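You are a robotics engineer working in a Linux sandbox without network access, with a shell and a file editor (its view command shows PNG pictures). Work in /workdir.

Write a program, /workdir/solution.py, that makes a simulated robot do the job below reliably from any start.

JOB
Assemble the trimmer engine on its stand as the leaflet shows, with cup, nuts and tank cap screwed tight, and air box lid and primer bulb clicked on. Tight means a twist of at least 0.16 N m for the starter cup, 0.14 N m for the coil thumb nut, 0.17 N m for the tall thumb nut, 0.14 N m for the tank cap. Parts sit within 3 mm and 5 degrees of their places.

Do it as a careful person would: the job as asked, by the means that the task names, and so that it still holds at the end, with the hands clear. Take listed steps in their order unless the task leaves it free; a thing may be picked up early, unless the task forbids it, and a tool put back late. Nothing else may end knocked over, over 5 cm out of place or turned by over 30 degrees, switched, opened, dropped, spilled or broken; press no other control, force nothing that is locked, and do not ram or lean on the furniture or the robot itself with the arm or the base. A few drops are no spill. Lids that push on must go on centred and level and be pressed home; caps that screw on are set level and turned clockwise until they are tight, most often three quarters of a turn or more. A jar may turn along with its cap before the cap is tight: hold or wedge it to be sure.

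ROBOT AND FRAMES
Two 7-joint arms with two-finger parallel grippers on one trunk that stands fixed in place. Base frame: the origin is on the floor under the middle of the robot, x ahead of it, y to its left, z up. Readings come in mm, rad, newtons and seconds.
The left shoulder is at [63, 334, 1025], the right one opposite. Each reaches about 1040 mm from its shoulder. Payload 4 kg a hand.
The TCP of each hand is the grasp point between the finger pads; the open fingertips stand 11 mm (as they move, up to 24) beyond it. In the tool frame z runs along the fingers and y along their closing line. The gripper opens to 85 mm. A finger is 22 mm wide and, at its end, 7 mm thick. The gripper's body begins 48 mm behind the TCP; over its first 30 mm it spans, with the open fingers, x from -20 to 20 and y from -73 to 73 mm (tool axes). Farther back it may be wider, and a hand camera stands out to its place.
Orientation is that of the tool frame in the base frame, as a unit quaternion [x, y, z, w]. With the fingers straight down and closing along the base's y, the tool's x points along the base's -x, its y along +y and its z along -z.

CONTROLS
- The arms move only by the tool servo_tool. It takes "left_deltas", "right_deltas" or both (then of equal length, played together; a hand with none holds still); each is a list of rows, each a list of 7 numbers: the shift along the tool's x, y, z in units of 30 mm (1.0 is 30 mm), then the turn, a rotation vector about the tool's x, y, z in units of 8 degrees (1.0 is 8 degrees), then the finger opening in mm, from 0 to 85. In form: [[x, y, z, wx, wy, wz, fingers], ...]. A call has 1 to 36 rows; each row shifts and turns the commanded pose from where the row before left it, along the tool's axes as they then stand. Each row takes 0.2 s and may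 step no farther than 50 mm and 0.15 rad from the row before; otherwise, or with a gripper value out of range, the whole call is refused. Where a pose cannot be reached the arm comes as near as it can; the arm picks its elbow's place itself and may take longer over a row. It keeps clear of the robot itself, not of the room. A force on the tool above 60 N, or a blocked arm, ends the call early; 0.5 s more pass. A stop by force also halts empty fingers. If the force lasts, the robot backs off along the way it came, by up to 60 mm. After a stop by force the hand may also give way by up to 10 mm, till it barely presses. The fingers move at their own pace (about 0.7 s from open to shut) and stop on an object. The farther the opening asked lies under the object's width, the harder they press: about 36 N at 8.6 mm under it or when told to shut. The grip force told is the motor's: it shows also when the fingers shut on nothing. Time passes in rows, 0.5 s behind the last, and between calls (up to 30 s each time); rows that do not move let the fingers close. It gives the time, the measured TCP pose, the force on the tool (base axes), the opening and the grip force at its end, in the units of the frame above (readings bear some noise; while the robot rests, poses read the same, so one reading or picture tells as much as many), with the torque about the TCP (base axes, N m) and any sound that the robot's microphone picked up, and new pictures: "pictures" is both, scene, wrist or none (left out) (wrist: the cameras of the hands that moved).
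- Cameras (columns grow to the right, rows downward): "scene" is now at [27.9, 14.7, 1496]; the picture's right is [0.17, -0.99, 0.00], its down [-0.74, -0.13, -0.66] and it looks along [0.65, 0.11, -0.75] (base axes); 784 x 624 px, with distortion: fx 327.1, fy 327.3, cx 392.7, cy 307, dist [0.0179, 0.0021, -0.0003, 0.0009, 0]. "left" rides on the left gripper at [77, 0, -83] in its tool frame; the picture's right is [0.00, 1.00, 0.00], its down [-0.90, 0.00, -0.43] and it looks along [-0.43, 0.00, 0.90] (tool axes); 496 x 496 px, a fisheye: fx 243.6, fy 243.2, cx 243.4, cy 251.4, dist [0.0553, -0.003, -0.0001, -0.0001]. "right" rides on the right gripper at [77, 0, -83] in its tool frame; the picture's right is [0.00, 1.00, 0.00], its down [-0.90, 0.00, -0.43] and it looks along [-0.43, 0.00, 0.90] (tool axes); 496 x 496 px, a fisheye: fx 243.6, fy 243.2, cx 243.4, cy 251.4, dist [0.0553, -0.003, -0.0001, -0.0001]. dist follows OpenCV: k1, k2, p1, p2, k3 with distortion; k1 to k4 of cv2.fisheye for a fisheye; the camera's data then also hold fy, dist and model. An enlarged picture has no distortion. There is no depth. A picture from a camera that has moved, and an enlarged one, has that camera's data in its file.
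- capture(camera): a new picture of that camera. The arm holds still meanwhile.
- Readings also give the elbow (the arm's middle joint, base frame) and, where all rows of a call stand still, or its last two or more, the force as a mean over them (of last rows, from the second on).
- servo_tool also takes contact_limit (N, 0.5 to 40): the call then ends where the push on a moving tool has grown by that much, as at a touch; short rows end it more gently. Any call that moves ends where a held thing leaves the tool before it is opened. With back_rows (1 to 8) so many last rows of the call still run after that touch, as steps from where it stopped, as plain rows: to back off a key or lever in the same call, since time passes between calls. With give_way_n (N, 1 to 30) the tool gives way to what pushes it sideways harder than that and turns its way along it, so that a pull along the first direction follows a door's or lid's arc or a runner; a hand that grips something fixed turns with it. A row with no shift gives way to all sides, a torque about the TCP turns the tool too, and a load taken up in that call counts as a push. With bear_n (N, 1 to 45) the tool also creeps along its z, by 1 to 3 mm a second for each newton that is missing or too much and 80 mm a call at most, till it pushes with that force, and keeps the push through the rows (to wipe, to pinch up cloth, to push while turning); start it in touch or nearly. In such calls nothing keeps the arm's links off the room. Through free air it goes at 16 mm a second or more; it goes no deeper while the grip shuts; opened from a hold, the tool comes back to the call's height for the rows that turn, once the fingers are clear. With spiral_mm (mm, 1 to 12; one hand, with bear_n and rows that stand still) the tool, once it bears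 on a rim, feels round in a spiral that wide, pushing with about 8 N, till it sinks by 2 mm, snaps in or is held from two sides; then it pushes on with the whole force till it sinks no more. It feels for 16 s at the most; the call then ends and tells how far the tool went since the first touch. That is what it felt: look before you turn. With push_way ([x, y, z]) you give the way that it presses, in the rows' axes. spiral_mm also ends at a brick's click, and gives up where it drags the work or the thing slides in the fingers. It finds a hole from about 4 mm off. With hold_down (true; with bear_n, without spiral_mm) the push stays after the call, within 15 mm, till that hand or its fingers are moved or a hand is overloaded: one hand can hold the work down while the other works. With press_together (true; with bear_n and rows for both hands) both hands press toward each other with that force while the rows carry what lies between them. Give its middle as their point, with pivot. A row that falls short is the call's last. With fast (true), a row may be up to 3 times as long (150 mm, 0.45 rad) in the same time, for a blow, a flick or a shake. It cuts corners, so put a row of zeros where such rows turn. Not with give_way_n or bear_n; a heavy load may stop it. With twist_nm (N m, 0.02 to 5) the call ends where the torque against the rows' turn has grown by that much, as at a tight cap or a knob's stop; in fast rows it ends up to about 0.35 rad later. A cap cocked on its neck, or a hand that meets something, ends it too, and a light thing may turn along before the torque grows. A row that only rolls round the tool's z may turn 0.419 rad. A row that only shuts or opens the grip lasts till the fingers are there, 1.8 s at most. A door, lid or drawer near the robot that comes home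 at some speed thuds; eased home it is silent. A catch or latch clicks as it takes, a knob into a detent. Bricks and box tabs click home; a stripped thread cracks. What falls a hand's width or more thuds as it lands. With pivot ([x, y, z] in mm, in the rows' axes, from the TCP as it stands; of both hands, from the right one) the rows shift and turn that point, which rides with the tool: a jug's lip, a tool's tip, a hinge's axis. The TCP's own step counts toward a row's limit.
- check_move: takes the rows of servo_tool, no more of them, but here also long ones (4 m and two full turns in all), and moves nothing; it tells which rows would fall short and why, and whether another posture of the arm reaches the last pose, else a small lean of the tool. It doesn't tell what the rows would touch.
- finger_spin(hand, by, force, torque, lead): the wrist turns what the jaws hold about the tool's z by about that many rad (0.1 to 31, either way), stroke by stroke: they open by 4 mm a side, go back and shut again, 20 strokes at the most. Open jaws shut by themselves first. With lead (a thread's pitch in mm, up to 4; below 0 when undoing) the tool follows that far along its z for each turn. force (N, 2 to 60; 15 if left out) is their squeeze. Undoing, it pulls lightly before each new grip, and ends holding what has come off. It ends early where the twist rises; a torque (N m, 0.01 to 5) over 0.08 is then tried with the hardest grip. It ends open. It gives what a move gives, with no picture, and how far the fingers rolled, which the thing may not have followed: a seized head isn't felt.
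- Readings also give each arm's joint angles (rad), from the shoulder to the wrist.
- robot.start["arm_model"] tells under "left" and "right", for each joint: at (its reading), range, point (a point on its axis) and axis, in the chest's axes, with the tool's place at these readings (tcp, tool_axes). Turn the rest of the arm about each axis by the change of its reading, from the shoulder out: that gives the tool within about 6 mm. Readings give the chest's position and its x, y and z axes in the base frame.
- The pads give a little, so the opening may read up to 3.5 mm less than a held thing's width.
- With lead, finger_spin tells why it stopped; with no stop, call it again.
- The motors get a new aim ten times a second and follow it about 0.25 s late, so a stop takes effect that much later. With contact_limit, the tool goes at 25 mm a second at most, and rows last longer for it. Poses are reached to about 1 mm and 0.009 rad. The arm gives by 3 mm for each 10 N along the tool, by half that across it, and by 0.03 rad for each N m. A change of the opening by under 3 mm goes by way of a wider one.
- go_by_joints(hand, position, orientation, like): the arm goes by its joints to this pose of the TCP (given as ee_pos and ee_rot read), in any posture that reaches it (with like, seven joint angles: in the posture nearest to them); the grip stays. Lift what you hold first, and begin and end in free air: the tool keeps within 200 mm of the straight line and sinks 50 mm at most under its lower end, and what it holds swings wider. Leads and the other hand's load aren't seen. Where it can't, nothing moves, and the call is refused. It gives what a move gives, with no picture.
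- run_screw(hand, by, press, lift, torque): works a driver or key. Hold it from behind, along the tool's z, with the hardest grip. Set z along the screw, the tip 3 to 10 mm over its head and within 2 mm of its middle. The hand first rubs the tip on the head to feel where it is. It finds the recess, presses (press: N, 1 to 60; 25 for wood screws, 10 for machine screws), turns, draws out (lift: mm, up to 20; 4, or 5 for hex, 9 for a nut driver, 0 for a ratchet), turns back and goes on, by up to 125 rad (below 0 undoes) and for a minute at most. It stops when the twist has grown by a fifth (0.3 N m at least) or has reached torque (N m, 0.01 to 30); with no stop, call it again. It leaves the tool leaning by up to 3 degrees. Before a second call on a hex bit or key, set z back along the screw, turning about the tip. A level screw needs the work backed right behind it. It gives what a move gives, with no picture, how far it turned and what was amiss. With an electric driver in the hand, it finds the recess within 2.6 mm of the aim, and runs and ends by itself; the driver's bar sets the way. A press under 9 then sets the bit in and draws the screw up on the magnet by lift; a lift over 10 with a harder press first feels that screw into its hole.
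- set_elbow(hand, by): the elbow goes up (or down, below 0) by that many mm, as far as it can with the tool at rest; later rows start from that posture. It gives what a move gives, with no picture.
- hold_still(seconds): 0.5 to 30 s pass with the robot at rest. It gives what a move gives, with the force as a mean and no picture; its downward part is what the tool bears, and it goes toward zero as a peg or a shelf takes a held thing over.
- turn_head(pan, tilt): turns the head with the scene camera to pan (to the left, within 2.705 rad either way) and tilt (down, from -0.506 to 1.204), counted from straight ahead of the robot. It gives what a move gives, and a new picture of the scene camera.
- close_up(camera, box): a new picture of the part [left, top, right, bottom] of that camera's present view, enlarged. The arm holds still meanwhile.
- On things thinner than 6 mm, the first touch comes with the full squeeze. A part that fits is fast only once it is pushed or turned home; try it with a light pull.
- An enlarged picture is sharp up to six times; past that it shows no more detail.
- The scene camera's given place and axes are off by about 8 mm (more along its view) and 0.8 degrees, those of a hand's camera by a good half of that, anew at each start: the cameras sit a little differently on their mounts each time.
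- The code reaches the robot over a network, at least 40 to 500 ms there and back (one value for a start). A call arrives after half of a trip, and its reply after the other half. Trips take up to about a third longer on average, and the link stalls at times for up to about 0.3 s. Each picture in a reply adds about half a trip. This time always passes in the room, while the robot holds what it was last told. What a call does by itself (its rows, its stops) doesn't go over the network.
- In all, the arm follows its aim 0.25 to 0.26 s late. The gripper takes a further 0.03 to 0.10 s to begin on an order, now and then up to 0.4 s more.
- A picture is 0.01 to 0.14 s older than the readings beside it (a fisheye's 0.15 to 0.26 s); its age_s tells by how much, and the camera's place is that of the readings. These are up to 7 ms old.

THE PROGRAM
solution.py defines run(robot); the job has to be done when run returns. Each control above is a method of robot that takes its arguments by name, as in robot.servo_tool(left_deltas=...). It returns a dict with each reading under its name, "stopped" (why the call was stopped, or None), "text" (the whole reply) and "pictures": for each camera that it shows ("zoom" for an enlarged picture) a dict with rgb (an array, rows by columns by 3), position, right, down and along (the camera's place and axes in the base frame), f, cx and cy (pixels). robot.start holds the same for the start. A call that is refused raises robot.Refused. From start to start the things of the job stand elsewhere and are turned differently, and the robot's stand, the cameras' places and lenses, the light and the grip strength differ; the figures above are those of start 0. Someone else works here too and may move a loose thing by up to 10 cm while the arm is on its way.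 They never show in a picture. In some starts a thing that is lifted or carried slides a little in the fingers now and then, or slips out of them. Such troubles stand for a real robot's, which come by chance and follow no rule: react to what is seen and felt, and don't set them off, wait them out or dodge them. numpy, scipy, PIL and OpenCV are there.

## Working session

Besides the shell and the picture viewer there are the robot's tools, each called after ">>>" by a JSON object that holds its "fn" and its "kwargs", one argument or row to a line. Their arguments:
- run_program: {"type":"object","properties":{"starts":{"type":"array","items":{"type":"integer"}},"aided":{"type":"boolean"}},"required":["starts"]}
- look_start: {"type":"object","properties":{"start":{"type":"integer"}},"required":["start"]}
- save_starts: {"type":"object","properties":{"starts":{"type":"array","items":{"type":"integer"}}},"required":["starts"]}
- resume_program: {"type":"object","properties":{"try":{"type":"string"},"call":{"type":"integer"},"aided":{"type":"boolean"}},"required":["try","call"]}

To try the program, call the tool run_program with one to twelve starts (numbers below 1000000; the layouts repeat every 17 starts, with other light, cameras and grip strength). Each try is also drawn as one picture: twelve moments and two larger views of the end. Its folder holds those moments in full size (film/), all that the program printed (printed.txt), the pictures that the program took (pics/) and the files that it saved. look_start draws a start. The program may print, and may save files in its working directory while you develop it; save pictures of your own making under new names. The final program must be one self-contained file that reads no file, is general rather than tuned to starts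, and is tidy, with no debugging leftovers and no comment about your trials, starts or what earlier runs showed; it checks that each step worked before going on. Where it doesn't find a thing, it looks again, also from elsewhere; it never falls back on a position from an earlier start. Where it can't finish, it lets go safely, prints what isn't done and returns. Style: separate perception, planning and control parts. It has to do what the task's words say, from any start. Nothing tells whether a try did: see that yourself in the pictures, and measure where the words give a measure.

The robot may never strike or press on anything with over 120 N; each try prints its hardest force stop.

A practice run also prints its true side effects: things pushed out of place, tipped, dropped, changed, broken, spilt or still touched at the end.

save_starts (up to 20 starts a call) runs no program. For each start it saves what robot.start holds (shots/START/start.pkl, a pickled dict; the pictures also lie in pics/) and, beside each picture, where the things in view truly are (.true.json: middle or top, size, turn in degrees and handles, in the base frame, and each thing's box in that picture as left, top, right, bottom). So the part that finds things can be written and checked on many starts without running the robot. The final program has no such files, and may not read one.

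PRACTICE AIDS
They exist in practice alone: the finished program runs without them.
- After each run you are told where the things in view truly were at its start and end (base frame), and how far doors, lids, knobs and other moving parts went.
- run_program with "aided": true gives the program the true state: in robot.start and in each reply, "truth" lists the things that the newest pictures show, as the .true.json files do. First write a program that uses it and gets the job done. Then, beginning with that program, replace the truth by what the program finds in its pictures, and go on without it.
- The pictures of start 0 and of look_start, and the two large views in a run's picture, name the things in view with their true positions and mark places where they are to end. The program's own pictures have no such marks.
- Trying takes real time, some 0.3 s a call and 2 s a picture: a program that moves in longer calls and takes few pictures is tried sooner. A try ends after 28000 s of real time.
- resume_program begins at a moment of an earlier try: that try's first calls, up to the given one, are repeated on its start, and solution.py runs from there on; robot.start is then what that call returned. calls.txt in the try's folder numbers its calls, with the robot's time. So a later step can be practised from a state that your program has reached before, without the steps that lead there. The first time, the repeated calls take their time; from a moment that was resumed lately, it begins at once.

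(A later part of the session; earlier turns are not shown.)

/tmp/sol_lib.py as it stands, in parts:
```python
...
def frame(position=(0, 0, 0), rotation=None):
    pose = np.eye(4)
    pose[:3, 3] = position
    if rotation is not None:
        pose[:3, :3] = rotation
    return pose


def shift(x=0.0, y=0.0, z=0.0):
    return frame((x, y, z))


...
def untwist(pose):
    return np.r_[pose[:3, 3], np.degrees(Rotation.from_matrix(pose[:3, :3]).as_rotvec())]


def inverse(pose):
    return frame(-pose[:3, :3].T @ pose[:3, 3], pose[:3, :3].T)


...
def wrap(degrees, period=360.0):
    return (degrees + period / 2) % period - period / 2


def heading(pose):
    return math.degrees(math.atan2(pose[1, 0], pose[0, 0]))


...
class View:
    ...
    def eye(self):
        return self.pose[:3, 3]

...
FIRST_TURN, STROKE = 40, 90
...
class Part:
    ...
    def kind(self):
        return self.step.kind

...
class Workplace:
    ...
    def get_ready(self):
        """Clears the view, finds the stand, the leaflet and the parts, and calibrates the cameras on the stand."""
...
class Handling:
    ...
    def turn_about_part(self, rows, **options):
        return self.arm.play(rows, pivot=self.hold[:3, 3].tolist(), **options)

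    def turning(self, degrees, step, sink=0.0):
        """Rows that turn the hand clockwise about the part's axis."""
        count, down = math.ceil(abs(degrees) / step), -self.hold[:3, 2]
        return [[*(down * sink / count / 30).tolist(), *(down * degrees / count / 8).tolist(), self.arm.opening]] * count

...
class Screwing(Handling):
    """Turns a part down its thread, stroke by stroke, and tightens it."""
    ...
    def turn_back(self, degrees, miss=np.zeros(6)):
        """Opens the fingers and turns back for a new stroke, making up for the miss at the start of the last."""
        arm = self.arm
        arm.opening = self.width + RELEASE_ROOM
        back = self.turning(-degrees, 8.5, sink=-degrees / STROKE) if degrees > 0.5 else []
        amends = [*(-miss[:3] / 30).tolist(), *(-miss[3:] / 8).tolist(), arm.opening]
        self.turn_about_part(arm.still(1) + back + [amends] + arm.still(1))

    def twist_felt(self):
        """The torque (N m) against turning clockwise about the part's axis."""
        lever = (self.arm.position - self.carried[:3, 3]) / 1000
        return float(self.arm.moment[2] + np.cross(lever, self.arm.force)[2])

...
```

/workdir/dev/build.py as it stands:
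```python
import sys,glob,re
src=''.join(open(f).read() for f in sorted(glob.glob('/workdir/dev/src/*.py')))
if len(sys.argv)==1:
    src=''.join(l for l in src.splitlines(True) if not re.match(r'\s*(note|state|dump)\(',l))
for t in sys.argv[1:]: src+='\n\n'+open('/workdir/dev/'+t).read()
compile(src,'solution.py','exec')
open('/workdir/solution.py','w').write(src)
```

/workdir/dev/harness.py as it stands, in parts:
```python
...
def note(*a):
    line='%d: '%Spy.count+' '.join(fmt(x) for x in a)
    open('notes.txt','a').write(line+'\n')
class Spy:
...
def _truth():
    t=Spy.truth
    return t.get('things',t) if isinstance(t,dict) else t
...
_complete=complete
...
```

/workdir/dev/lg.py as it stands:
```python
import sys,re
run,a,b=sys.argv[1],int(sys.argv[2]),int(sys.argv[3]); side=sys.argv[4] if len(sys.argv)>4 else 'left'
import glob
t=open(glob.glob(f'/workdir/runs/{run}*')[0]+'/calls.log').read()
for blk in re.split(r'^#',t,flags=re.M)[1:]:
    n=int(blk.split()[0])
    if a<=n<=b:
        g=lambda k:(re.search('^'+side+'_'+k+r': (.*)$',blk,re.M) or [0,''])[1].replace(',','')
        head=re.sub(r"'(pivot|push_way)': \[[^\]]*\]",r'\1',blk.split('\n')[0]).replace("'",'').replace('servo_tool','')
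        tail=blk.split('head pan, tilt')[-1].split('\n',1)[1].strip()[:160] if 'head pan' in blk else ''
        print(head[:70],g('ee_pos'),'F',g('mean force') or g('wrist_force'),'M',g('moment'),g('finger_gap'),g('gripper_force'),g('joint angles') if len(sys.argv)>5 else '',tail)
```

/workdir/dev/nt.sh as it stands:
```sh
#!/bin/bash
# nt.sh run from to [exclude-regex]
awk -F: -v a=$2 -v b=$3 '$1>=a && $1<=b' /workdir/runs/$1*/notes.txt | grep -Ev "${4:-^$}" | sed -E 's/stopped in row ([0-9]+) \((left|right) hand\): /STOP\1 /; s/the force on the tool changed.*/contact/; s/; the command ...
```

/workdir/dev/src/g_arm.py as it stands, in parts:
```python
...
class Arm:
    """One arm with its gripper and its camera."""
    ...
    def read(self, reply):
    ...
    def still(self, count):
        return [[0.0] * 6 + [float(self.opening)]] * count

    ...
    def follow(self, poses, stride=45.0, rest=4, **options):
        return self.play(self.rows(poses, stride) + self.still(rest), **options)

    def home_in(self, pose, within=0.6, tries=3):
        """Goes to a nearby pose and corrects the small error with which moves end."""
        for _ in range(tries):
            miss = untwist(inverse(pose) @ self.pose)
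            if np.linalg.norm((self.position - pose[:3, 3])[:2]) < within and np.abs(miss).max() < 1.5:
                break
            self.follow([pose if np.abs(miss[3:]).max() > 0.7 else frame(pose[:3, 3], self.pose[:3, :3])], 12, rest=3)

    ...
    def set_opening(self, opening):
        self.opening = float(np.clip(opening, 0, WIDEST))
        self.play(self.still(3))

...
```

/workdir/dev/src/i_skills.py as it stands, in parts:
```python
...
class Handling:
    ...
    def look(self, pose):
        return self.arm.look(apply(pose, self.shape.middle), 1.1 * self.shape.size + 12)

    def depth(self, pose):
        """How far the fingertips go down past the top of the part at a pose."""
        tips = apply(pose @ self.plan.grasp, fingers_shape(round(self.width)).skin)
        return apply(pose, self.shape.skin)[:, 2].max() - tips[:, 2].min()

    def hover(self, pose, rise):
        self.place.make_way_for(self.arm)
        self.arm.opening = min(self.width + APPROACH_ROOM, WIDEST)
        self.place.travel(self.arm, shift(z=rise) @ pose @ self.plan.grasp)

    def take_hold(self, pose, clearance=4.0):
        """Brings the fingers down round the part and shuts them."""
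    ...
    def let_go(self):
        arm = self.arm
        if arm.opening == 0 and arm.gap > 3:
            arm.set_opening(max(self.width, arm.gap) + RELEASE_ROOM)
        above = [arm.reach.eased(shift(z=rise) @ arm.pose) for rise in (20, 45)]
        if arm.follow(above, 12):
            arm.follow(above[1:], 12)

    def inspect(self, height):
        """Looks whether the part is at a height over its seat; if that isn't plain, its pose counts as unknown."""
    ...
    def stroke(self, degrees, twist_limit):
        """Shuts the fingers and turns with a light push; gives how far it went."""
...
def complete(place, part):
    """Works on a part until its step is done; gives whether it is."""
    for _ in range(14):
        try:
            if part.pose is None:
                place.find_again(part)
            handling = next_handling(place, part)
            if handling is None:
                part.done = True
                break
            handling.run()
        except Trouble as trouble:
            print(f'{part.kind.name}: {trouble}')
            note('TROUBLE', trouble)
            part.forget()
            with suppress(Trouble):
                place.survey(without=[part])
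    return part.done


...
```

```bash
cd /workdir/dev; W=250 ./nt.sh 027_start18 175 420 "travelled|held" | cut -c1-230 | head -70
```

```text
175: inspected [0.33 -0.02 0.91 -0.40 0.16 0.76] [0.85 0.85 0.85 0.64]
175: #### 5 coil thumb nut Placing left tilt 8 8 grip 0 from [588.0 -11.0 740.0] 0
177: seen [0.00 -0.13] 0.97
179: down [0.96 -0.62 0.39] 
181: seen [-0.03 0.18] 0.95
181: gripped 19.60 23.40 [-1.1 0.53 -0.47 -0.04 0.34 -0.19] bias [-0.22 0.13 0.17 -0.01 -1.3 0.01]
183: hold [0.33 0.05 -0.87 -0.04 -0.10 0.00] 0.91 19.60
185: hold [0.23 -0.09 -0.17 -0.07 0.71 -0.00] 0.98 19.60
187: aimed at [-0.06 0.31 17.4 -0.10 0.07 0.25] F [-0.22 -0.05 -0.51] M [-0.03 0.02 -0.04] 19.60 
188: lowered at [-0.24 -0.19 4.2 -0.00 0.01 0.25] F [-1.2 1.0 2.4] M [0.01 0.05 -0.04] 19.30 
189: stroke at [-0.25 -0.47 3.9 -0.05 -0.05 -39.9] F [-0.60 0.10 2.5] M [-0.03 0.00 -0.03] 18.40 
192: inspected [-0.01 -0.11 -0.34 0.51 0.24 -0.00] [0.97 0.93 0.92 0.47]
192: #### 5 coil thumb nut Screwing left tilt 12 12 grip 0 from [757.0 126.0 823.0] 0
195: down [-0.50 -0.20 0.73] 
196: stroke at [0.61 -1.1 1.5 -0.25 -0.51 -89.8] F [1.6 -0.80 4.0] M [0.00 0.00 0.01] 20.20 
197:    back 0.25 [-0.35 -0.48 0.03 -0.41 -0.23 -0.14]
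198: stroke at [0.42 -0.85 1.3 -0.19 -0.53 -90.3] F [1.2 0.70 3.3] M [0.00 0.02 0.04] 19.90 
199:    back 0.50 [1.3 -0.28 -0.96 0.19 -0.32 0.05]
200: stroke at [0.56 -1.3 0.14 0.11 -0.30 -90.0] F [1.6 -3.1 0.90] M [-0.04 -0.03 0.01] 19.90 
201:    back 0.75 [-0.47 0.62 -0.07 -0.13 -0.05 0.15]
202: stroke at [-0.05 -0.51 1.0 -0.26 -0.40 -90.0] F [1.7 -2.4 1.5] M [-0.02 -0.02 0.03] 19.90 
203:    back 1.00 [0.18 0.28 0.32 -0.19 0.17 0.16]
204: stroke at [-0.17 -0.54 1.6 -0.18 0.41 -90.2] F [-2.8 0.70 2.3] M [0.06 0.04 0.01] 19.90 
205:    back 1.25 [0.79 -0.47 -0.27 0.20 0.17 -0.17]
206: stroke at [0.29 -1.0 0.64 -0.10 -0.37 -90.3] F [0.80 -3.1 1.3] M [0.02 0.00 -0.04] 20.00 
207:    back 1.50 [-0.31 -0.06 -0.07 -0.07 -0.14 -0.21]
208: stroke at [-0.01 -0.21 1.4 -0.08 -0.09 -90.0] F [1.5 -1.7 2.6] M [-0.02 0.05 0.03] 20.00 
209:    back 1.75 [-0.79 0.14 -0.37 0.07 0.14 0.04]
210: stroke at [-0.18 0.01 1.0 -0.27 0.14 -90.0] F [-3.0 -0.40 1.6] M [-0.03 0.03 -0.01] 19.50 
211:    back 2.00 [0.26 -0.31 0.22 -0.17 0.06 0.26]
212: stroke at [0.32 -0.54 1.1 0.01 -0.04 -89.7] F [-0.70 -0.10 2.3] M [-0.02 0.02 -0.01] 19.60 
213:    back 2.25 [-0.22 -0.59 0.63 0.02 -0.12 0.05]
214: stroke at [-0.17 -0.11 1.4 0.20 -0.14 -90.0] F [-0.90 -1.1 2.5] M [-0.01 0.01 -0.02] 19.80 
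215:    back 2.50 [0.58 0.17 -0.37 0.11 0.03 -0.08]
216: stroke at [0.46 -0.84 0.74 -0.01 -0.22 -90.3] F [1.0 -2.2 0.00] M [-0.01 -0.01 -0.01] 19.70 
217:    back 2.75 [-0.46 0.85 -0.07 -0.21 -0.06 -0.22]
218: stroke at [0.17 -0.47 1.0 0.17 -0.02 -90.0] F [0.70 -2.6 2.1] M [-0.10 0.04 -0.01] 19.60 
219:    back 3.00 [-0.33 0.19 0.73 0.29 0.20 0.06]
220: stroke at [0.07 -0.37 1.5 0.17 -0.02 -90.0] F [-0.40 -0.50 2.9] M [0.01 -0.04 -0.02] 19.60 
221:    back 3.25 [0.67 -1.5 0.43 0.03 -0.11 -0.09]
222: stroke at [0.17 -0.57 1.2 0.17 -0.02 -90.0] F [0.40 -0.90 2.3] M [-0.02 0.00 0.04] 19.20 
223:    back 3.50 [0.02 0.45 -1.2 -0.24 -0.19 0.36]
224: stroke at [0.12 -0.58 0.04 0.00 -0.33 -90.1] F [2.2 -3.3 -0.10] M [0.04 0.04 0.00] 18.40 
225:    back 3.75 [-0.61 0.62 0.23 0.18 0.17 0.05]
226: stroke at [-0.03 -0.59 1.0 0.04 0.08 -90.2] F [-1.9 -1.4 2.1] M [0.01 0.02 -0.02] 18.40 
227:    back 4.00 [0.43 0.18 0.73 -0.01 0.12 -0.30]
228: stroke at [0.46 -1.1 1.8 -0.04 -0.50 -90.5] F [1.5 -1.8 3.4] M [0.01 0.00 0.00] 18.30 
229:    back 4.25 [-0.55 -0.40 -0.98 -0.14 0.08 -0.10]
230: stroke at [0.03 -0.04 0.13 0.04 -0.04 -90.0] F [-2.5 0.50 0.10] M [0.01 -0.01 -0.04] 18.60 
231:    back 4.50 [0.21 0.32 0.94 0.19 -0.32 0.05]
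232: stroke at [0.34 -0.68 1.6 0.38 -0.24 -90.2] F [1.9 -2.2 1.7] M [-0.06 0.00 0.01] 18.00 
233:    back 4.75 [0.30 1.0 0.23 -0.09 -0.15 0.04]
234: stroke at [0.29 -1.2 1.1 0.06 -0.17 -89.9] F [0.20 -1.8 1.7] M [-0.12 0.02 0.03] 18.10 
235:    back 5.00 [0.08 -0.22 -0.08 -0.18 0.19 0.02]
236: stroke at [0.14 -0.40 0.82 0.10 0.22 -90.0] F [0.10 0.00 3.4] M [0.01 0.09 -0.04] 18.30 
237:    back 5.25 [-0.12 -0.61 -0.37 0.29 0.18 0.09]
238: stroke at [-0.13 0.13 0.43 0.18 -0.02 -90.1] F [0.60 1.0 2.1] M [-0.06 0.01 -0.01] 18.40 
239:    back 5.50 [-0.16 0.27 -0.17 -0.04 0.10 0.06]
240: stroke at [0.09 -0.42 0.85 0.02 -0.45 -90.0] F [1.0 -1.7 2.7] M [-0.05 0.00 -0.01] 18.40 
241:    back 5.75 [0.02 0.22 -0.27 -0.11 -0.03 -0.10]
242: stroke at [0.07 -0.43 0.54 -0.18 -0.38 -54.0] F [-0.50 -0.40 0.80] M [-0.04 0.02 -0.02] 18.50 STOP9 the torque grew by the amount asked
243:    back 5.90 [-0.35 -1.7 0.94 -0.03 -0.37 0.03]
282: TWISTS [-0.04 -0.02 0.02 0.09 0.08 0.12 0.11 0.11 0.18 0.14 0.12 0.14 0.08 0.08 0.05 0.09 0.04 0.05 -0.01 -0.05 -0.03 -0.08 0.07 0.14 0.16 0.16 0.12 0.14 0.11 0.11] best 0.09 20.10 
284: stroke at [-0.16 -0.23 2.7 0.09 -0.52 -27.4] F [0.00 1.9 0.70] M [0.03 -0.01 -0.03] 18.10 STOP6 the torque grew by the amount asked
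285:    back 5.98 [-0.94 0.88 -0.07 0.12 -0.10 0.17]
294: TWISTS [0.07 0.07 0.04 0.02 -0.01 -0.02 -0.02 -0.06] best 0.00 18.90 
296: stroke at [-0.29 -0.41 1.8 -0.10 -0.21 -27.5] F [0.20 -1.4 0.60] M [-0.04 0.00 0.03] 18.30 STOP6 the torque grew by the amount asked
297:    back 6.05 [0.35 0.07 0.64 -0.05 -0.38 0.25]
306: TWISTS [0.08 0.08 0.07 -0.01 -0.06 -0.02 -0.07 -0.00] best 0.00 18.80 
308: stroke at [0.36 -0.42 1.6 -0.06 -0.44 -27.3] F [-0.70 0.20 0.50] M [-0.01 -0.06 -0.05] 18.40 STOP6 the torque grew by the amount asked
```

```bash
cd /workdir/dev; for s in 18 19 20 21 22 23; do echo "== $s grip $(grep -m1 gripped ../runs/027_start$s/notes.txt | cut -d' ' -f4)"; awk '/Screwing/{name=$4" "$5" "$6; k=0} /TWISTS/{k++; if(k<=1) print name, $0}' ../runs/027_start$s/notes.txt | sed -E 's/ [0-9]+: TWISTS//; s/0\.//g; s/thumb //; s/Screwing//' | cut -c1-150; done; grep -l finger_spin ../runs/*/calls.txt | head -3
```

```text
== 18 grip 23.70
starter cup  [22 25] best 23 36.10 
coil nut [-04 -02 02 09 08 12 11 11 18 14 12 14 08 08 05 09 04 05 -01 -05 -03 -08 07 14 16 16 12 14 11 11] best 09 210 
coil nut [09 03 06 09 00 -06 -09 -05 02 08 06 19 11 16 11 13 08 09 09 08 08 03 04 04 01 -06 -09 -01 10 17] best 09 19.10 
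tank cap  [06 19] best 22 41.30 
tall nut [05 02 03 07 09 11 10 06 10 25 16 25 14 12 17 11 11 08 03 05 15 20 22 22 20 17 17 08 06 02] best 12 23.50 
tall nut [05 05 03 -01 02 07 03 -00] best 00 23.30 
== 19 grip 29.90
starter cup  [21 21 27] best 25 35.70 
coil nut [07 13 16 10 13 05 10 08 07 02 00 -05 -07 04 12 14 09 18 21 15 14 15 08 07 14 05 04 00 01 01] best 11 19.40 
coil nut [-01 11 12 11 13 18 20 21 13 16 17 18 17 11 15 07 05 02 -01 -10 -06 -00 12 22 21 17 17 19 11 08] best 14 19.90 
tall nut [08 10 10 16 06 13 03 04 09 12 14 10 20 15 16 14 23 16 20 15 13 10 10 06 04 11 21 23 25 15] best 14 23.50 
tall nut [05 06 09 08 05 06 09 05] best 00 23.20 
== 20 grip 36.60
starter cup  [20 26] best 27 34.80 
coil nut [11 09 17 14 15 10 04 06 06 -03 -03 -09 02 11 16 16 20 21 22 25 24 21 23 24 22 13 12 18 10 07] best 15 19.70 
coil nut [08 06 12 13 22 14 17 15 15 10 06 04 03 -01 -03 -08 07 21 25 29 28 22 24 18 18 15 15 10 09 10] best 17 200 
tank cap  [10 16 24 21] best 20 41.00 
tall nut [07 06 14 10 05 11 12 26 23 23 27 13 29 23 29 10 07 09 17 01 11 -00 09 21 31 25 27 20 25 15] best 22 24.10 
tall nut [02 -03 07 03 04 07 07 01] best 00 23.30 
== 21 grip 28.60
starter cup  [24 27] best 24 34.70 
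coil nut [10 09 12 13 15 20 19 16 11 13 06 12 08 12 03 04 -01 -03 -04 -03 12 24 20 19 17 16 12 11 08 09] best 13 19.90 
coil nut [-12 -00 06 05 08 04 07 09 05 07 08 08 06 08 08 04 08 07 07 10 06 08 09 12 10 14 11 13 09 07] best 00 18.60 
tank cap  [17 21 22] best 20 42.00 
tall nut [05 09 17 08 12 15 17 14 19 22 21 22 25 24 18 18 15 13 06 08 08 06 06 17 18 24 13 11 10 06] best 12 24.10 
tall nut [10 07 07 06 07 05 08 11 07 08 02 09 07 10 03 09 15 06 12 16 05 11 09 10 05 10 12 10 18 15] best 00 23.10 
== 22 grip 45.50
starter cup  [26] best 25 36.00 
coil nut [-14 04 19 18 13 19 31] best 29 18.90 
coil nut [05 02 06 -06 -05 07 09 10 08 16 13 23 19 25 26 26 31 38 29 28 25 33 32 26 21 23 19 13 10 03] best 18 19.40 
tank cap  [12 25] best 20 41.10 
tall nut [07 10 13 14 19 17 25 24 25 22 10 19 27 26 10 17 09 14 08 10 19 16 15 33 39 26 35 37 36 19] best 21 24.00 
tall nut [08 05 16 18 12 22 47] best 34 23.30 
== 23 grip 42.30
starter cup  [25 24] best 23 34.90 
coil nut [10 08 12 13 13 11 20 23 35 31 29 39 29 39 26 24 21 24 19 14 14 05 -04 -04 -10 05 08 35] best 20 18.70 stops so far: 1
coil nut [04 02 06 19 14 13 20 21 27 19 12 17 04 03 03 -06 -09 -08 08 20 33 28 34 30 35 27 17 22 17 20] best 19 230 stops so far: 1
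tank cap  [12 17 23] best 20 41.90 stops so far: 1
tall nut [13 14 13 14 20 17 24 25 13 10 15 22 24 19 28 23 31 27 36 35 31 28 31 25 21 19 08 13 22 31] best 20 23.10 stops so far: 1
tall nut [12 09 07 08 11 05 26 22 17 13 29 42] best 33 23.00 stops so far: 1
```

```bash
cd /workdir/dev; cat > x7.py <<'E'
def run(robot):
    Spy.robot=robot; robot=Spy()
    arm=Arm.__new__(Arm); arm.robot,arm.side,arm.clicks=robot,'left',0; arm.read(Spy.robot.start); arm.opening=26.6
    h=Screwing.__new__(Screwing); h.arm=arm; h.width=19.6
    axis=frame((756.8,125.7,818.2)); h.hold=inverse(arm.pose)@axis; home=arm.pose
    def trial(tag,step,thr,off=np.eye(4),deg=76,**k):
        arm.opening=26.6; arm.follow([home@off],10,rest=2); arm.home_in(home@off)
        h.hold=inverse(arm.pose)@axis; before=arm.pose
        arm.set_opening(0)
        st=h.turn_about_part(h.turning(deg,step),twist_nm=thr,**k)
        t=wrap(heading(before)-heading(arm.pose))
        note(tag,step,thr,'STOP' if st else '-',round(t),'twist %.2f'%h.twist_felt(),arm.gap,arm.force)
        h.turn_back(t*0+max(t,0)); return bool(st)
    for tag,step,off,k in (('slow',2.2,np.eye(4),{}),('mid',4,np.eye(4),{}),('norm',8.5,np.eye(4),{}),('fast',19,np.eye(4),dict(fast=True)),
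                           ('deep',8.5,shift(z=4),{}),('shallow',8.5,shift(z=-3),{}),('aside+',8.5,shift(x=5),{}),('aside-',8.5,shift(x=-7),{}),('side',8.5,shift(y=2.5),{})):
        for thr in (0.15,0.17,0.19,0.21,0.24,0.28,0.33):
            if not trial(tag,step,thr,off,**k): break
E
python3 build.py harness.py x7.py; sed -n '240,246p' ../runs/027_start18/calls.txt | cut -c1-150
```

```text
240 568.6 s servo_tool
241 572.3 s servo_tool
242 575.1 s servo_tool
243 577.9 s servo_tool
244 579.3 s servo_tool
245 580.5 s servo_tool
246 581.8 s servo_tool
```

>>> {"fn": "resume_program", "kwargs": {
  "try": "027_start18",
  "call": 243,
  "aided": true
}}

```text
start 18: the program ran to its end; ended at 680 s after 45 calls; force stops 0; side effects: none; picture: runs/028_start18/film.png
truly, at the start (base frame, mm): finned flywheel middle [568.0, 331.0, 754.0], turned -118.0 degrees; coil spacer middle [616.0, 202.0, 745.0], turned -87.0 degrees; coil spacer middle [569.0, 114.0, 745.0], turned -106.0 degrees; ignition coil middle [534.0, -108.0, 749.0], turned -81.0 degrees; fan cover middle [772.0, 367.0, 771.0], turned -85.0 degrees; pull starter middle [779.0, -144.0, 756.0], turned -86.0 degrees; pleated filter middle [647.0, -102.0, 749.0], turned -125.0 degrees; tank mount middle [511.0, 449.0, 749.0], turned -104.0 degrees; tank mount middle [652.0, 446.0, 749.0], turned -99.0 degrees; fuel tank middle [756.0, 524.0, 773.0], turned -87.0 degrees; starter cup middle [563.0, 206.0, 748.0], turned -89.0 degrees; coil thumb nut middle [609.0, 95.0, 751.0], turned -122.0 degrees; coil thumb nut middle [588.0, -12.0, 751.0], turned -63.0 degrees; tall thumb nut middle [869.0, -182.0, 752.0], turned -79.0 degrees; tall thumb nut middle [722.0, -306.0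, 752.0], turned -59.0 degrees; air box lid middle [632.0, -251.0, 750.0], turned -76.0 degrees
truly, at the end (base frame, mm): finned flywheel middle [695.0, 100.0, 817.0], turned -138.0 degrees; coil spacer middle [757.0, 73.0, 805.0], turned -76.0 degrees; coil spacer middle [761.0, 195.0, 754.0], turned -115.0 degrees; ignition coil middle [534.0, -108.0, 749.0], turned -81.0 degrees; fan cover middle [772.0, 367.0, 771.0], turned -85.0 degrees; pull starter middle [779.0, -144.0, 756.0], turned -86.0 degrees; pleated filter middle [647.0, -102.0, 749.0], turned -125.0 degrees; tank mount middle [511.0, 449.0, 749.0], turned -104.0 degrees; tank mount middle [652.0, 446.0, 749.0], turned -99.0 degrees; fuel tank middle [756.0, 524.0, 773.0], turned -87.0 degrees; starter cup middle [695.0, 100.0, 840.0], turned -67.0 degrees; coil thumb nut middle [609.0, 95.0, 751.0], turned -122.0 degrees; coil thumb nut middle [588.0, -12.0, 751.0], turned -63.0 degrees; tall thumb nut middle [869.0, -182.0, 752.0], turned -79.0 degrees; tall thumb nut middle [722.0, -306.0, 752.0], turned -59.0 degrees; air box lid middle [632.0, -251.0, 750.0], turned -76.0 degrees
```

```bash
cd /workdir/dev; cat > x7.py <<'E'
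def _yaw(h):
    h.look(h.plan.goal); c=h.plan.goal[:3,3]
    t=[x for x in _truth() if 'nut' in x['name'] and np.hypot(x['centre'][0]-c[0],x['centre'][1]-c[1])<6]
    return t[0]['yaw'] if t else None
def _tighten(h):
    arm=h.arm; home=shift(z=1)@h.plan.goal@h.plan.grasp; axis=shift(z=1)@h.plan.goal; hold=h.hold
    def trial(tag,step,thr,off,deg=76,**k):
        arm.opening=h.width+7; arm.follow([home@off],10,rest=2); arm.home_in(home@off)
        h.hold=inverse(arm.pose)@axis; before=arm.pose
        arm.opening=0.0
        st=h.turn_about_part(arm.still(1)+h.turning(deg,step),twist_nm=thr,**k)
        t=wrap(heading(before)-heading(arm.pose)); tw=h.twist_felt(); g=arm.gap; f=arm.force
        h.turn_back(max(t,0))
        note('XX',tag,thr,'STOP' if st else '-',round(t),'twist %.2f'%tw,g,'yaw',_yaw(h),f)
        return bool(st)
    note('XX start',h.part.kind.name,_yaw(h))
    thrs=[0.08,0.11,0.14,0.16,0.18,0.2,0.22,0.25,0.28,0.32,0.36]; k0=0
    for tag,step,off,k in (('slow',2.2,np.eye(4),{}),('norm',8.5,np.eye(4),{}),('shallow',8.5,shift(z=-3),{}),('deep',8.5,shift(z=3),{}),
                           ('aside+',8.5,shift(x=5),{}),('aside-',8.5,shift(x=-5),{}),('fast',19,np.eye(4),dict(fast=True))):
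        for j in range(k0,len(thrs)):
            if not trial(tag,step,thrs[j],off,**k): break
        k0=max(0,j-2)
    h.hold=hold
    return True
def _work(self):
    step, home = self.part.step, shift(z=1) @ self.plan.goal
    self.hover(home, self.depth(home) + step.rest + 10)
    self.take_hold(home, step.rest + 4)
    for _ in range(40):
        miss = untwist(inverse(home @ self.plan.grasp) @ self.arm.pose)
        turned = self.stroke(STROKE, 0.08 if _>14 else 0.14)
        self.turn_back(turned, 0.7 * miss)
        if turned<STROKE and _>17: break
    self.part.fast=_tighten(self)
    self.let_go(); self.inspect(0.0)
Screwing.work=_work
def assemble(place):
    place.get_ready()
    for k in (2,3,4,5,14,15,16):
        if not _complete(place,place.parts[k]): break
E
sed -i 's/for _ in range(14):/for _ in range(8):/' src/i_skills.py; python3 build.py harness.py x7.py
```

```text
(no output)
```

>>> {"fn": "run_program", "kwargs": {
  "starts": [18,23],
  "aided": true
}}

```text
start 18: the program ran to its end; ended at 482 s after 201 calls; force stops 0; side effects: none; picture: runs/029_start18/film.png
truly, at the start (base frame, mm): finned flywheel middle [568.0, 331.0, 754.0], turned -118.0 degrees; coil spacer middle [616.0, 202.0, 745.0], turned -87.0 degrees; coil spacer middle [569.0, 114.0, 745.0], turned -106.0 degrees; ignition coil middle [534.0, -108.0, 749.0], turned -81.0 degrees; fan cover middle [772.0, 367.0, 771.0], turned -85.0 degrees; pull starter middle [779.0, -144.0, 756.0], turned -86.0 degrees; pleated filter middle [647.0, -102.0, 749.0], turned -125.0 degrees; tank mount middle [511.0, 449.0, 749.0], turned -104.0 degrees; tank mount middle [652.0, 446.0, 749.0], turned -99.0 degrees; fuel tank middle [756.0, 524.0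, 773.0], turned -87.0 degrees; starter cup middle [563.0, 206.0, 748.0], turned -89.0 degrees; coil thumb nut middle [609.0, 95.0, 751.0], turned -122.0 degrees; coil thumb nut middle [588.0, -12.0, 751.0], turned -63.0 degrees; tall thumb nut middle [869.0, -182.0, 752.0], turned -79.0 degrees; tall thumb nut middle [722.0, -306.0, 752.0], turned -59.0 degrees; air box lid middle [632.0, -251.0, 750.0], turned -76.0 degrees
truly, at the end (base frame, mm): finned flywheel middle [568.0, 331.0, 754.0], turned -118.0 degrees; coil spacer middle [735.0, 96.0, 805.0], turned -61.0 degrees; coil spacer middle [757.0, 126.0, 805.0], turned 155.0 degrees; ignition coil middle [534.0, -108.0, 749.0], turned -81.0 degrees; fan cover middle [772.0, 367.0, 771.0], turned -85.0 degrees; pull starter middle [779.0, -144.0, 756.0], turned -86.0 degrees; pleated filter middle [647.0, -102.0, 749.0], turned -125.0 degrees; tank mount middle [511.0, 449.0, 749.0], turned -104.0 degrees; tank mount middle [652.0, 446.0, 749.0], turned -99.0 degrees; fuel tank middle [756.0, 524.0, 773.0], turned -87.0 degrees; starter cup middle [563.0, 206.0, 748.0], turned -89.0 degrees; coil thumb nut middle [609.0, 95.0, 751.0], turned -122.0 degrees; coil thumb nut middle [588.0, -12.0, 751.0], turned -63.0 degrees; tall thumb nut middle [869.0, -182.0, 752.0], turned -79.0 degrees; tall thumb nut middle [722.0, -306.0, 752.0], turned -59.0 degrees; air box lid middle [632.0, -251.0, 750.0], turned -76.0 degrees
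coil spacer: the fingers did not shut on it
coil spacer: the right arm did not get there (stopped in row 19 (right hand): the held thing left the tool; the commanded pose is now the measured one)
coil spacer: no hand can get at it
coil spacer: no hand can get at it
coil spacer: the fingers did not shut on it
coil spacer: no hand can get at it
coil spacer: no hand can get at it
coil spacer: no hand can get at it
Not done: flywheel, starter cup, coil spacer, ignition coil, coil thumb nut, coil thumb nut, primer bulb, air filter, air box lid, tank mount, tank mount, fuel tank, tank cap, fan cover, pull starter, tall thumb nut, tall thumb nut

start 23: the program ran to its end; ended at 1038 s after 538 calls; force stops 0; side effects: none; picture: runs/029_start23/film.png
truly, at the start (base frame, mm): finned flywheel middle [579.0, 346.0, 754.0], turned -107.0 degrees; coil spacer middle [610.0, 48.0, 745.0], turned -114.0 degrees; coil spacer middle [546.0, 91.0, 745.0], turned -78.0 degrees; ignition coil middle [571.0, -88.0, 749.0], turned -102.0 degrees; fan cover middle [766.0, 357.0, 771.0], turned -72.0 degrees; pull starter middle [820.0, -161.0, 756.0], turned -74.0 degrees; pleated filter middle [703.0, -88.0, 749.0], turned -89.0 degrees; tank mount middle [640.0, 432.0, 749.0], turned -84.0 degrees; tank mount middle [526.0, 478.0, 749.0], turned -86.0 degrees; fuel tank middle [862.0, 539.0, 773.0], turned -115.0 degrees; starter cup middle [569.0, 231.0, 748.0], turned -93.0 degrees; coil thumb nut middle [549.0, 28.0, 751.0], turned -93.0 degrees; coil thumb nut middle [599.0, -8.0, 751.0], turned -95.0 degrees; tall thumb nut middle [709.0, -270.0, 752.0], turned -99.0 degrees; tall thumb nut middle [776.0, -294.0, 752.0], turned -91.0 degrees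; air box lid middle [636.0, -254.0, 750.0], turned -85.0 degrees
truly, at the end (base frame, mm): finned flywheel middle [579.0, 346.0, 754.0], turned -107.0 degrees; ignition coil middle [757.0, 100.0, 819.0], turned -90.0 degrees; fan cover middle [716.0, 100.0, 832.0], turned -90.0 degrees; pull starter middle [682.0, 101.0, 869.0], turned -90.0 degrees; pleated filter middle [703.0, -88.0, 749.0], turned -89.0 degrees; tank mount middle [640.0, 432.0, 749.0], turned -84.0 degrees; tank mount middle [526.0, 478.0, 749.0], turned -86.0 degrees; fuel tank middle [862.0, 539.0, 773.0], turned -115.0 degrees; starter cup middle [569.0, 231.0, 748.0], turned -93.0 degrees; coil thumb nut middle [549.0, 28.0, 751.0], turned -93.0 degrees; coil thumb nut middle [757.0, 126.0, 829.0], turned -175.0 degrees; tall thumb nut middle [709.0, -270.0, 752.0], turned -99.0 degrees; tall thumb nut middle [695.0, 164.0, 871.0], turned -123.0 degrees; air box lid middle [636.0, -254.0, 750.0], turned -85.0 degrees; primer bulb middle [536.0, -200.0, 750.0], turned -85.0 degrees; tank cap middle [660.0, 514.0, 749.0], turned -87.0 degrees
Not done: flywheel, starter cup, coil thumb nut, primer bulb, air filter, air box lid, tank mount, tank mount, fuel tank, tank cap, tall thumb nut
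```

```bash
cd /workdir/dev; grep XX ../runs/029_start23/notes.txt | cut -d' ' -f3-11 | paste - - | column -t | cut -c1-150; W=170 ./nt.sh 029_start18 40 135 "travelled.*[0-9] $"
```

```text
45: calibrated right [2.1 1.2 4.7 0.55 -0.01 0.34] [694.8 100.1 740.1] 0.09 0.90
51: survey []
51: #### 2 coil spacer Placing left tilt 20 20 grip 0 from [569.0 114.0 740.0] 0
53: seen [0.29 0.00] 1.00
55: down [0.58 1.9 -0.43] 
57: seen [0.10 0.36] 0.97
57: gripped 13.20 23.50 [-0.87 -0.51 0.10 0.08 0.09 0.04] bias [0.02 -0.03 -0.23 -0.03 -1.5 -0.00]
59: hold [-0.09 0.02 0.33 0.00 -0.41 0.00] 0.94 13.20
64: hold [-0.06 0.02 0.38 0.01 -0.44 0.00] 0.87 13.20
67: aimed at [-0.43 -0.63 35.6 -0.14 -0.33 -0.25] F [0.05 -0.19 -0.15] M [-0.02 0.03 -0.01] 13.20 
68: lowered at [0.19 0.15 -0.20 -0.19 -0.43 -0.27] F [-0.36 -0.27 1.9] M [-0.03 -0.01 0.01] 13.20 
71: inspected [-0.25 0.18 0.59 -0.17 -0.04 0.00] [0.98 0.95 0.97 0.95]
71: #### 3 coil spacer Placing right tilt 32 32 grip 0 from [615.0 202.0 740.0] 0
75: seen [-0.02 0.05] 0.98
77: down [-0.67 0.46 -0.66] 
79: TROUBLE the fingers did not shut on it
83: survey []
89: tried [615.3 202.1 748.2] 0.19 [620.0 188.9 745.8] 90
89:    truth [([577, 253, 745], 0), ([757, 126, 805], 0)]
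95: spots [577.0 253.0 745.0 652.0 227.0 767.0 714.0 213.0 767.0 680.0 214.0 767.0] 9s
95:    truth [([577, 253, 745], 0), ([757, 126, 805], 0)]
101: tried [577.0 253.1 745.0] 0.99 [576.9 252.8 744.7] 0
101:    truth [([577, 253, 745], 0), ([757, 126, 805], 0)]
101: #### 3 coil spacer Placing right tilt 20 20 grip 1 from [577.0 253.0 740.0] 0
105: seen [0.13 0.33] 1.00
107: down [0.48 0.33 0.00] 
109: seen [-0.21 0.13] 0.98
109: gripped 14.10 23.10 [0.02 0.16 0.16 -0.36 0.03 -0.39] bias [-0.16 0.01 0.53 0.03 -1.5 -0.00]
111: hold [-0.02 0.02 0.09 0.00 0.17 -0.00] 0.90 14.10
112: travelled 16 [-2.1 -1.1 -1.3] [0.52 1.1 -0.12 0.61 0.19 1.1 -0.26] -145 STOP19 the held thing left the tool
113: TROUBLE the right arm did not get there (STOP19 the held thing left the tool)
117: survey []
123: tried [756.9 74.2 805.2] 0.35 [766.7 56.2 806.6] 99
123:    truth [([735, 96, 805], 0), ([757, 126, 805], 0)]
129: spots [930.0 55.0 747.0 996.0 134.0 851.0 935.0 77.0 815.0 960.0 68.0 815.0 926.0 -70.0 747.0 943.0 77.0 803.0 1017.0 135.0 888.0 922.0 -64.0 767.0 911.0 -44.0 755.0
129:    truth [([735, 96, 805], 0), ([757, 126, 805], 0)]
135: tried [930.5 55.0 747.1] 0.55 [925.1 50.3 755.9] 90
135:    truth [([735, 96, 805], 0), ([757, 126, 805], 0)]bash: column: command not found
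```

```bash
cd /workdir/dev; grep XX ../runs/029_start23/notes.txt | cut -d' ' -f3-11 | paste - - | cut -c1-150
```

```text
start coil thumb nut -67.00	slow 0.08 STOP 2 twist -0.04 19.40 yaw -69.00
slow 0.11 STOP 7 twist -0.07 19.80 yaw -76.00	slow 0.14 STOP 3 twist 0.06 19.30 yaw -80.00
slow 0.16 STOP 2 twist -0.02 18.60 yaw -83.00	slow 0.18 STOP 2 twist -0.11 18.50 yaw -85.00
slow 0.20 STOP 4 twist -0.06 18.40 yaw -86.00	slow 0.22 STOP 6 twist -0.11 18.40 yaw -88.00
slow 0.25 STOP 10 twist -0.12 18.40 yaw -91.00	slow 0.28 STOP 13 twist -0.13 18.30 yaw -95.00
slow 0.32 STOP 17 twist -0.03 18.50 yaw -98.00	slow 0.36 STOP 20 twist -0.08 18.80 yaw -101.00
norm 0.28 STOP 20 twist -0.07 18.30 yaw -102.00	norm 0.32 STOP 24 twist -0.31 18.90 yaw -108.00
norm 0.36 STOP 29 twist -0.31 18.90 yaw -113.00	shallow 0.28 STOP 2 twist -0.15 20.10 yaw -113.00
shallow 0.32 STOP 33 twist -0.09 18.70 yaw -114.00	shallow 0.36 STOP 35 twist 0.03 19.00 yaw -114.00
deep 0.28 STOP 62 twist -0.04 18.70 yaw -143.00	deep 0.32 STOP 46 twist 0.03 19.10 yaw -171.00
deep 0.36 STOP 2 twist -0.06 18.30 yaw -175.00	aside+ 0.28 STOP 5 twist -0.02 18.60 yaw -175.00
aside+ 0.32 STOP 6 twist -0.06 19.00 yaw -175.00	aside+ 0.36 STOP 7 twist -0.05 18.60 yaw -175.00
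aside- 0.28 STOP 5 twist -0.03 18.70 yaw -175.00	aside- 0.32 STOP 5 twist 0.07 19.30 yaw -175.00
aside- 0.36 STOP 6 twist 0.07 19.00 yaw -175.00	fast 0.28 STOP 5 twist -0.02 18.60 yaw -175.00
fast 0.32 STOP 5 twist 0.08 18.90 yaw -175.00	fast 0.36 STOP 6 twist 0.09 18.70 yaw -175.00
start tall thumb nut -52.00	slow 0.08 STOP 2 twist -0.02 23.50 yaw -54.00
slow 0.11 STOP 5 twist -0.08 23.40 yaw -59.00	slow 0.14 STOP 5 twist 0.00 24.00 yaw -65.00
slow 0.16 STOP 4 twist -0.06 23.90 yaw -68.00	slow 0.18 STOP 3 twist -0.05 23.60 yaw -71.00
slow 0.20 STOP 3 twist -0.11 23.60 yaw -74.00	slow 0.22 STOP 2 twist -0.07 23.10 yaw -77.00
slow 0.25 STOP 4 twist -0.10 23.00 yaw -80.00	slow 0.28 STOP 7 twist -0.08 23.30 yaw -83.00
slow 0.32 STOP 14 twist -0.11 23.10 yaw -88.00	slow 0.36 STOP 20 twist -0.10 23.40 yaw -94.00
norm 0.28 STOP 2 twist -0.27 24.00 yaw -93.00	norm 0.32 STOP 5 twist -0.19 23.90 yaw -90.00
norm 0.36 STOP 20 twist -0.17 23.40 yaw -94.00	shallow 0.28 STOP 2 twist -0.19 23.80 yaw -96.00
shallow 0.32 STOP 2 twist -0.08 23.50 yaw -103.00	shallow 0.36 STOP 2 twist -0.25 23.00 yaw -106.00
deep 0.28 STOP 2 twist -0.22 23.10 yaw -106.00	deep 0.32 STOP 4 twist -0.16 23.20 yaw -108.00
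deep 0.36 STOP 6 twist -0.33 23.20 yaw -110.00	aside+ 0.28 STOP 6 twist -0.27 22.90 yaw -111.00
aside+ 0.32 STOP 7 twist -0.33 23.20 yaw -113.00	aside+ 0.36 STOP 10 twist -0.25 23.10 yaw -114.00
aside- 0.28 STOP 9 twist -0.27 22.80 yaw -113.00	aside- 0.32 STOP 12 twist -0.23 23.20 yaw -116.00
aside- 0.36 STOP 17 twist -0.20 23.00 yaw -121.00	fast 0.28 STOP 4 twist -0.23 23.20 yaw -110.00
fast 0.32 STOP 13 twist -0.29 23.30 yaw -118.00	fast 0.36 STOP 18 twist -0.23 23.20 yaw -123.00
```

```bash
cd /workdir/dev; grep -n -i "heard\|crack" ../runs/029_start23/calls.log | cut -c1-160 | head; grep -n "XX deep" ../runs/029_start23/notes.txt | head -3 | cut -c1-130; n=$(grep -m1 "XX deep" ../runs/029_start23/notes.txt | cut -d: -f1); python3 lg.py 029_start23 $((n-6)) $((n+12)) left | grep -v close_up | cut -c1-230
```

```text
118:248: XX deep 0.28 STOP 62 twist -0.04 18.70 yaw -143.00 [0.30 -0.50 0.30]
119:252: XX deep 0.32 STOP 46 twist 0.03 19.10 yaw -171.00 [1.0 -0.20 -0.40]
120:256: XX deep 0.36 STOP 2 twist -0.06 18.30 yaw -175.00 [0.60 0.20 2.0]
242  {left_deltas: 10 rows, pivot, twist_nm: 0.36} [753.4 126.5 859.1] F [-0.8 -1.2 -0.2] M [-0.01 0.02 0.03] 19.0 41.7  stopped in row 7 (left hand): the torque grew by the amount asked; the commanded pose is now the measured one
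243  {left_deltas: 8 rows, pivot} [753.6 124.6 859.9] F [-0.22 0.39 0.24] M [0.01 -0.03 0.0] 26.8 0.0  
245  {left_deltas: 3 rows} [755.4 125.8 854.2] F [-0.73 -0.17 1.41] M [-0.05 -0.01 -0.02] 26.8 0.4  
246  {left_deltas: 10 rows, pivot, twist_nm: 0.28} [755.8 126.8 853.9] F [0.3 -0.5 0.3] M [-0.04 -0.04 -0.04] 18.7 41.8  stopped in row 10 (left hand): the torque grew by the amount asked; the commanded pose is now the measured on
247  {left_deltas: 11 rows, pivot} [755.4 124.8 854.6] F [-0.25 0.12 0.28] M [0.0 -0.06 0.01] 26.9 0.1  
249  {left_deltas: 3 rows} [755.4 124.9 854.1] F [0.2 0.02 0.55] M [0.02 -0.02 0.01] 26.9 0.1  
250  {left_deltas: 10 rows, pivot, twist_nm: 0.32} [754.7 126.8 854.2] F [1.0 -0.2 -0.4] M [-0.03 -0.11 0.03] 19.1 41.7  stopped in row 8 (left hand): the torque grew by the amount asked; the commanded pose is now the measured one
251  {left_deltas: 9 rows, pivot} [755.6 125.2 855.2] F [-0.26 0.28 0.05] M [0.03 0.03 -0.04] 26.7 0.1  
253  {left_deltas: 3 rows} [755.2 125.2 854.3] F [-0.2 0.6 0.47] M [0.0 -0.03 0.0] 26.7 0.0  
254  {left_deltas: 10 rows, pivot, twist_nm: 0.36} [755.0 125.0 854.7] F [0.6 0.2 2.0] M [0.02 0.1 -0.06] 18.3 41.7  stopped in row 3 (left hand): the torque grew by the amount asked; the commanded pose is now the measured one
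255  {left_deltas: 4 rows, pivot} [755.4 124.7 854.5] F [0.09 0.23 0.15] M [-0.04 0.0 0.03] 26.4 0.0  
257  {left_deltas: 3 rows} [758.6 128.0 857.7] F [0.38 -0.17 0.15] M [0.0 0.0 0.03] 26.4 0.0  
258  {left_deltas: 4 rows} [758.6 126.7 856.8] F [0.05 0.48 0.09] M [-0.04 -0.02 0.0] 26.4 0.3  
259  {left_deltas: 4 rows} [759.7 128.0 857.5] F [0.01 -0.03 -0.16] M [0.0 0.05 0.02] 26.4 0.1  
260  {left_deltas: 4 rows} [758.8 126.8 858.0] F [-0.17 -0.14 0.11] M [0.0 0.0 0.0] 26.4 0.1  
```

```bash
cd /workdir/runs; for d in 023* 024* 025*; do echo -n "$d $(grep -m1 gripped $d/notes.txt | cut -d' ' -f4) $(grep -c -E 'left the tool|SLID|slipped' $d/notes.txt); "; done; echo; cd ../dev; W=170 ./nt.sh 027_start21 40 52; grep -E "tried|truth|spots|TROUBLE|SLID|####" ../runs/027_start19/notes.txt | grep -A7 -E "left the tool" | cut -c1-170;  grep -E "tried|truth|spots|TROUBLE|SLID|####" ../runs/027_start22/notes.txt | grep -A9 -E "left the tool" | cut -c1-170
```

```text
023_start0  0; 023_start1  0; 023_start17  0; 023_start2  0; 023_start3  0; 023_start4  0; 024_start0 35.50 1; 024_start1 38.30 0; 024_start17 22.90 1; 024_start2 26.20 1; 024_start3 22.70 1; 024_start5 33.50 1; 025_start18 23.60 0; 025_start19 29.60 0; 025_start20 36.90 0; 025_start21 29.10 0; 025_start22 44.70 0; 025_start23 42.40 0; 025_start24 23.30 0; 025_start25 37.50 0; 025_start26 38.20 0; 025_start27 28.60 0; 025_start28 30.80 0; 025_start29 29.90 0; 
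40: travelled 6 [0.54 -0.08 -0.31] [-0.03 1.0 -0.84 1.2 0.51 0.58 0.39] -348 
42: travelled 6 [0.15 -0.29 0.90] [0.01 1.1 -0.52 0.77 -0.31 1.1 1.5] -333 
45: calibrated right [-5.2 2.9 -6.4 -0.44 0.08 -0.41] [694.8 99.9 739.3] -0.08 0.94
46: travelled 13 [-0.94 0.52 0.19] [0.08 0.44 0.25 2.0 -0.85 0.47 1.3] -320 
47: travelled 13 [-0.80 -0.20 0.30] [0.00 0.46 0.95 1.8 -0.48 0.98 0.42] -339 
51: survey []
51: #### 0 flywheel Placing left tilt 8 8 grip 0 from [585.0 338.0 739.0] 0
52: travelled 12 [0.32 -3.3 -1.2] [-0.17 0.69 -0.25 1.7 0.26 0.65 -0.21] 379 
60: TROUBLE the left arm did not get there (stopped in row 11 (left hand): the held thing left the tool; the commanded pose is now the measured one)
70: tried [643.6 194.4 755.4] 0.19 [663.1 190.8 752.4] 180
70:    truth [([589, 262, 759], 6)]
76: spots [588.0 261.0 754.0] 13s
76:    truth [([589, 262, 759], 6)]
82: tried [588.5 261.1 754.2] 0.80 [588.1 263.0 758.8] 6
82:    truth [([589, 262, 759], 6)]
82: #### 0 flywheel Placing left tilt 14 8 grip 0 from [590.0 263.0 745.0] 6
--
1195: TROUBLE the left arm did not get there (stopped in row 11 (left hand): the held thing left the tool; the commanded pose is now the measured one)
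1205: tried [789.6 367.5 800.8] 0.71 [842.0 397.0 769.0] 90
1205:    truth [([842, 396, 768], 90)]
1205: TROUBLE no hand can get at it
1215: tried [842.0 397.0 747.9] 0.68 [842.2 397.0 768.2] 90
1215:    truth [([842, 396, 768], 90)]
1215: TROUBLE no hand can get at it
1225: tried [842.2 397.0 747.9] 0.69 [842.2 397.0 768.4] 90
154: TROUBLE the left arm did not get there (stopped in row 8 (left hand): the held thing left the tool; the commanded pose is now the measured one)
164: tried [643.4 245.2 755.0] 0.42 [632.7 256.8 750.8] 0
164:    truth [([587, 299, 745], 0), ([607, -9, 745], 0)]
170: spots [771.0 230.0 766.0 656.0 230.0 766.0 690.0 202.0 764.0 916.0 230.0 766.0 913.0 292.0 779.0 820.0 104.0 808.0] 10s
170:    truth [([587, 299, 745], 0), ([607, -9, 745], 0)]
176: tried [770.9 230.2 766.4] 0.64 [776.4 226.8 758.9] 90
176:    truth [([587, 299, 745], 0), ([607, -9, 745], 0)]
176: TROUBLE no hand can get at it
186: tried [776.4 226.8 767.5] 0.41 [785.9 226.3 764.9] 90
186:    truth [([587, 299, 745], 0), ([607, -9, 745], 0)]
```

```bash
cd /workdir/dev; ls ../runs/027_start22/pics | grep png | sed -n '1,40p' | tr '\n' ' '; echo; grep -A1 "close_up {'camera': 'scene'" ../runs/027_start22/calls.log | grep '^#' | head -20; cat ../runs/027_start22/pics/049_zoom.json; cat tfind.py | head -40
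```

```text
000_left.png 000_right.png 000_scene.png 005_scene.png 006_zoom.png 007_scene.png 008_zoom.png 009_zoom.png 013_zoom.png 021_zoom.png 026_zoom.png 034_zoom.png 041_zoom.png 046_zoom.png 051_zoom.png 059_zoom.png 063_zoom.png 064_zoom.png 065_zoom.png 068_zoom.png 072_zoom.png 075_zoom.png 078_zoom.png 086_zoom.png 088_zoom.png 093_zoom.png 095_zoom.png 097_zoom.png 1007_zoom.png 1010_zoom.png 1014_zoom.png 1016_zoom.png 1018_zoom.png 1026_zoom.png 104_zoom.png 1098_zoom.png 148_zoom.png 150_zoom.png 154_zoom.png 155_zoom.png 
#4 close_up {'camera': 'scene', 'box': [212, 163, 572, 450]}
#6 close_up {'camera': 'scene', 'box': [212, 163, 572, 450]}
#7 close_up {'camera': 'scene', 'box': [310, 221, 483, 359]}
#48 close_up {'camera': 'scene', 'box': [409, 258, 576, 391]}
#49 close_up {'camera': 'scene', 'box': [310, 247, 481, 382]}
#50 close_up {'camera': 'scene', 'box': [225, 242, 384, 369]}
#124 close_up {'camera': 'scene', 'box': [409, 258, 576, 391]}
#125 close_up {'camera': 'scene', 'box': [310, 247, 481, 382]}
#126 close_up {'camera': 'scene', 'box': [225, 242, 384, 369]}
#156 close_up {'camera': 'scene', 'box': [409, 258, 576, 391]}
#157 close_up {'camera': 'scene', 'box': [310, 247, 481, 382]}
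#158 close_up {'camera': 'scene', 'box': [225, 242, 384, 369]}
#178 close_up {'camera': 'scene', 'box': [409, 258, 576, 391]}
#179 close_up {'camera': 'scene', 'box': [310, 247, 481, 382]}
#180 close_up {'camera': 'scene', 'box': [225, 242, 384, 369]}
#200 close_up {'camera': 'scene', 'box': [409, 258, 576, 391]}
#201 close_up {'camera': 'scene', 'box': [310, 247, 481, 382]}
#202 close_up {'camera': 'scene', 'box': [225, 242, 384, 369]}
#210 close_up {'camera': 'scene', 'box': [409, 258, 576, 391]}
#211 close_up {'camera': 'scene', 'box': [310, 247, 481, 382]}
from survey import *
import time,sys
ims=[]
kinds=[st.kind for st in S.STEPS]
out={}
for s in range(17):
    t0=time.time()
    l=log(s); vs=[view(e) for e in l['scene']]
    seen2=S.find_stand(vs[4])
    c=S.calibrate_head(vs[4],seen2,TRUE_STAND)
    for v in vs: v.pose=v.pose@c
    lf=S.find_leaflet(vs[0],TRUE_STAND); t1=time.time()
    known=[(S.STAND,TRUE_STAND)]+([(S.LEAFLET,lf)] if lf is not None else [])
    P=S.find_parts(vs[1:4],kinds,740,known)
    msg=[]
    for k,p in true_parts(s):
        d=min([np.linalg.norm((q-p)[:2,3])+abs(S.wrap(S.heading(q)-S.heading(p),k.period or 1e-3)) for kk,q in zip(kinds,P) if kk is k and q is not None],default=999)
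        if d>1.6: msg.append((k.name,round(d,1)))
    se=[S.Search(v,740,known) for v in vs[1:4]]
    ex=[]
    for k,p in zip(kinds,P):
        if k in (S.CAP,S.BULB) and p is not None:
            b=max(se,key=lambda e:e.quality(k,p,[])); ex+=[p[:2,3].round(),np.median(b.shades[b.view.silhouette([(k.shape,p)])],axis=0)]
    print(s,[k.name for k,p in zip(kinds,P) if p is None],msg,'%.1f %.1f'%(t1-t0,time.time()-t1),'minq %.2f'%min(max(e.quality(k,p,known) for e in se) for k,p in zip(kinds,P) if p is not None),*ex)
    out[s]=(lf,P)
    ims.append(draw(vs[0],known[1:]+[(k.shape,p) for k,p in zip(kinds,P) if p is not None])[20:520])
pickle.dump(out,open('layouts.pkl','wb'))
grid(ims[:12],'m.png',3,w=600)cat: ../runs/027_start22/pics/049_zoom.json: No such file or directory
```

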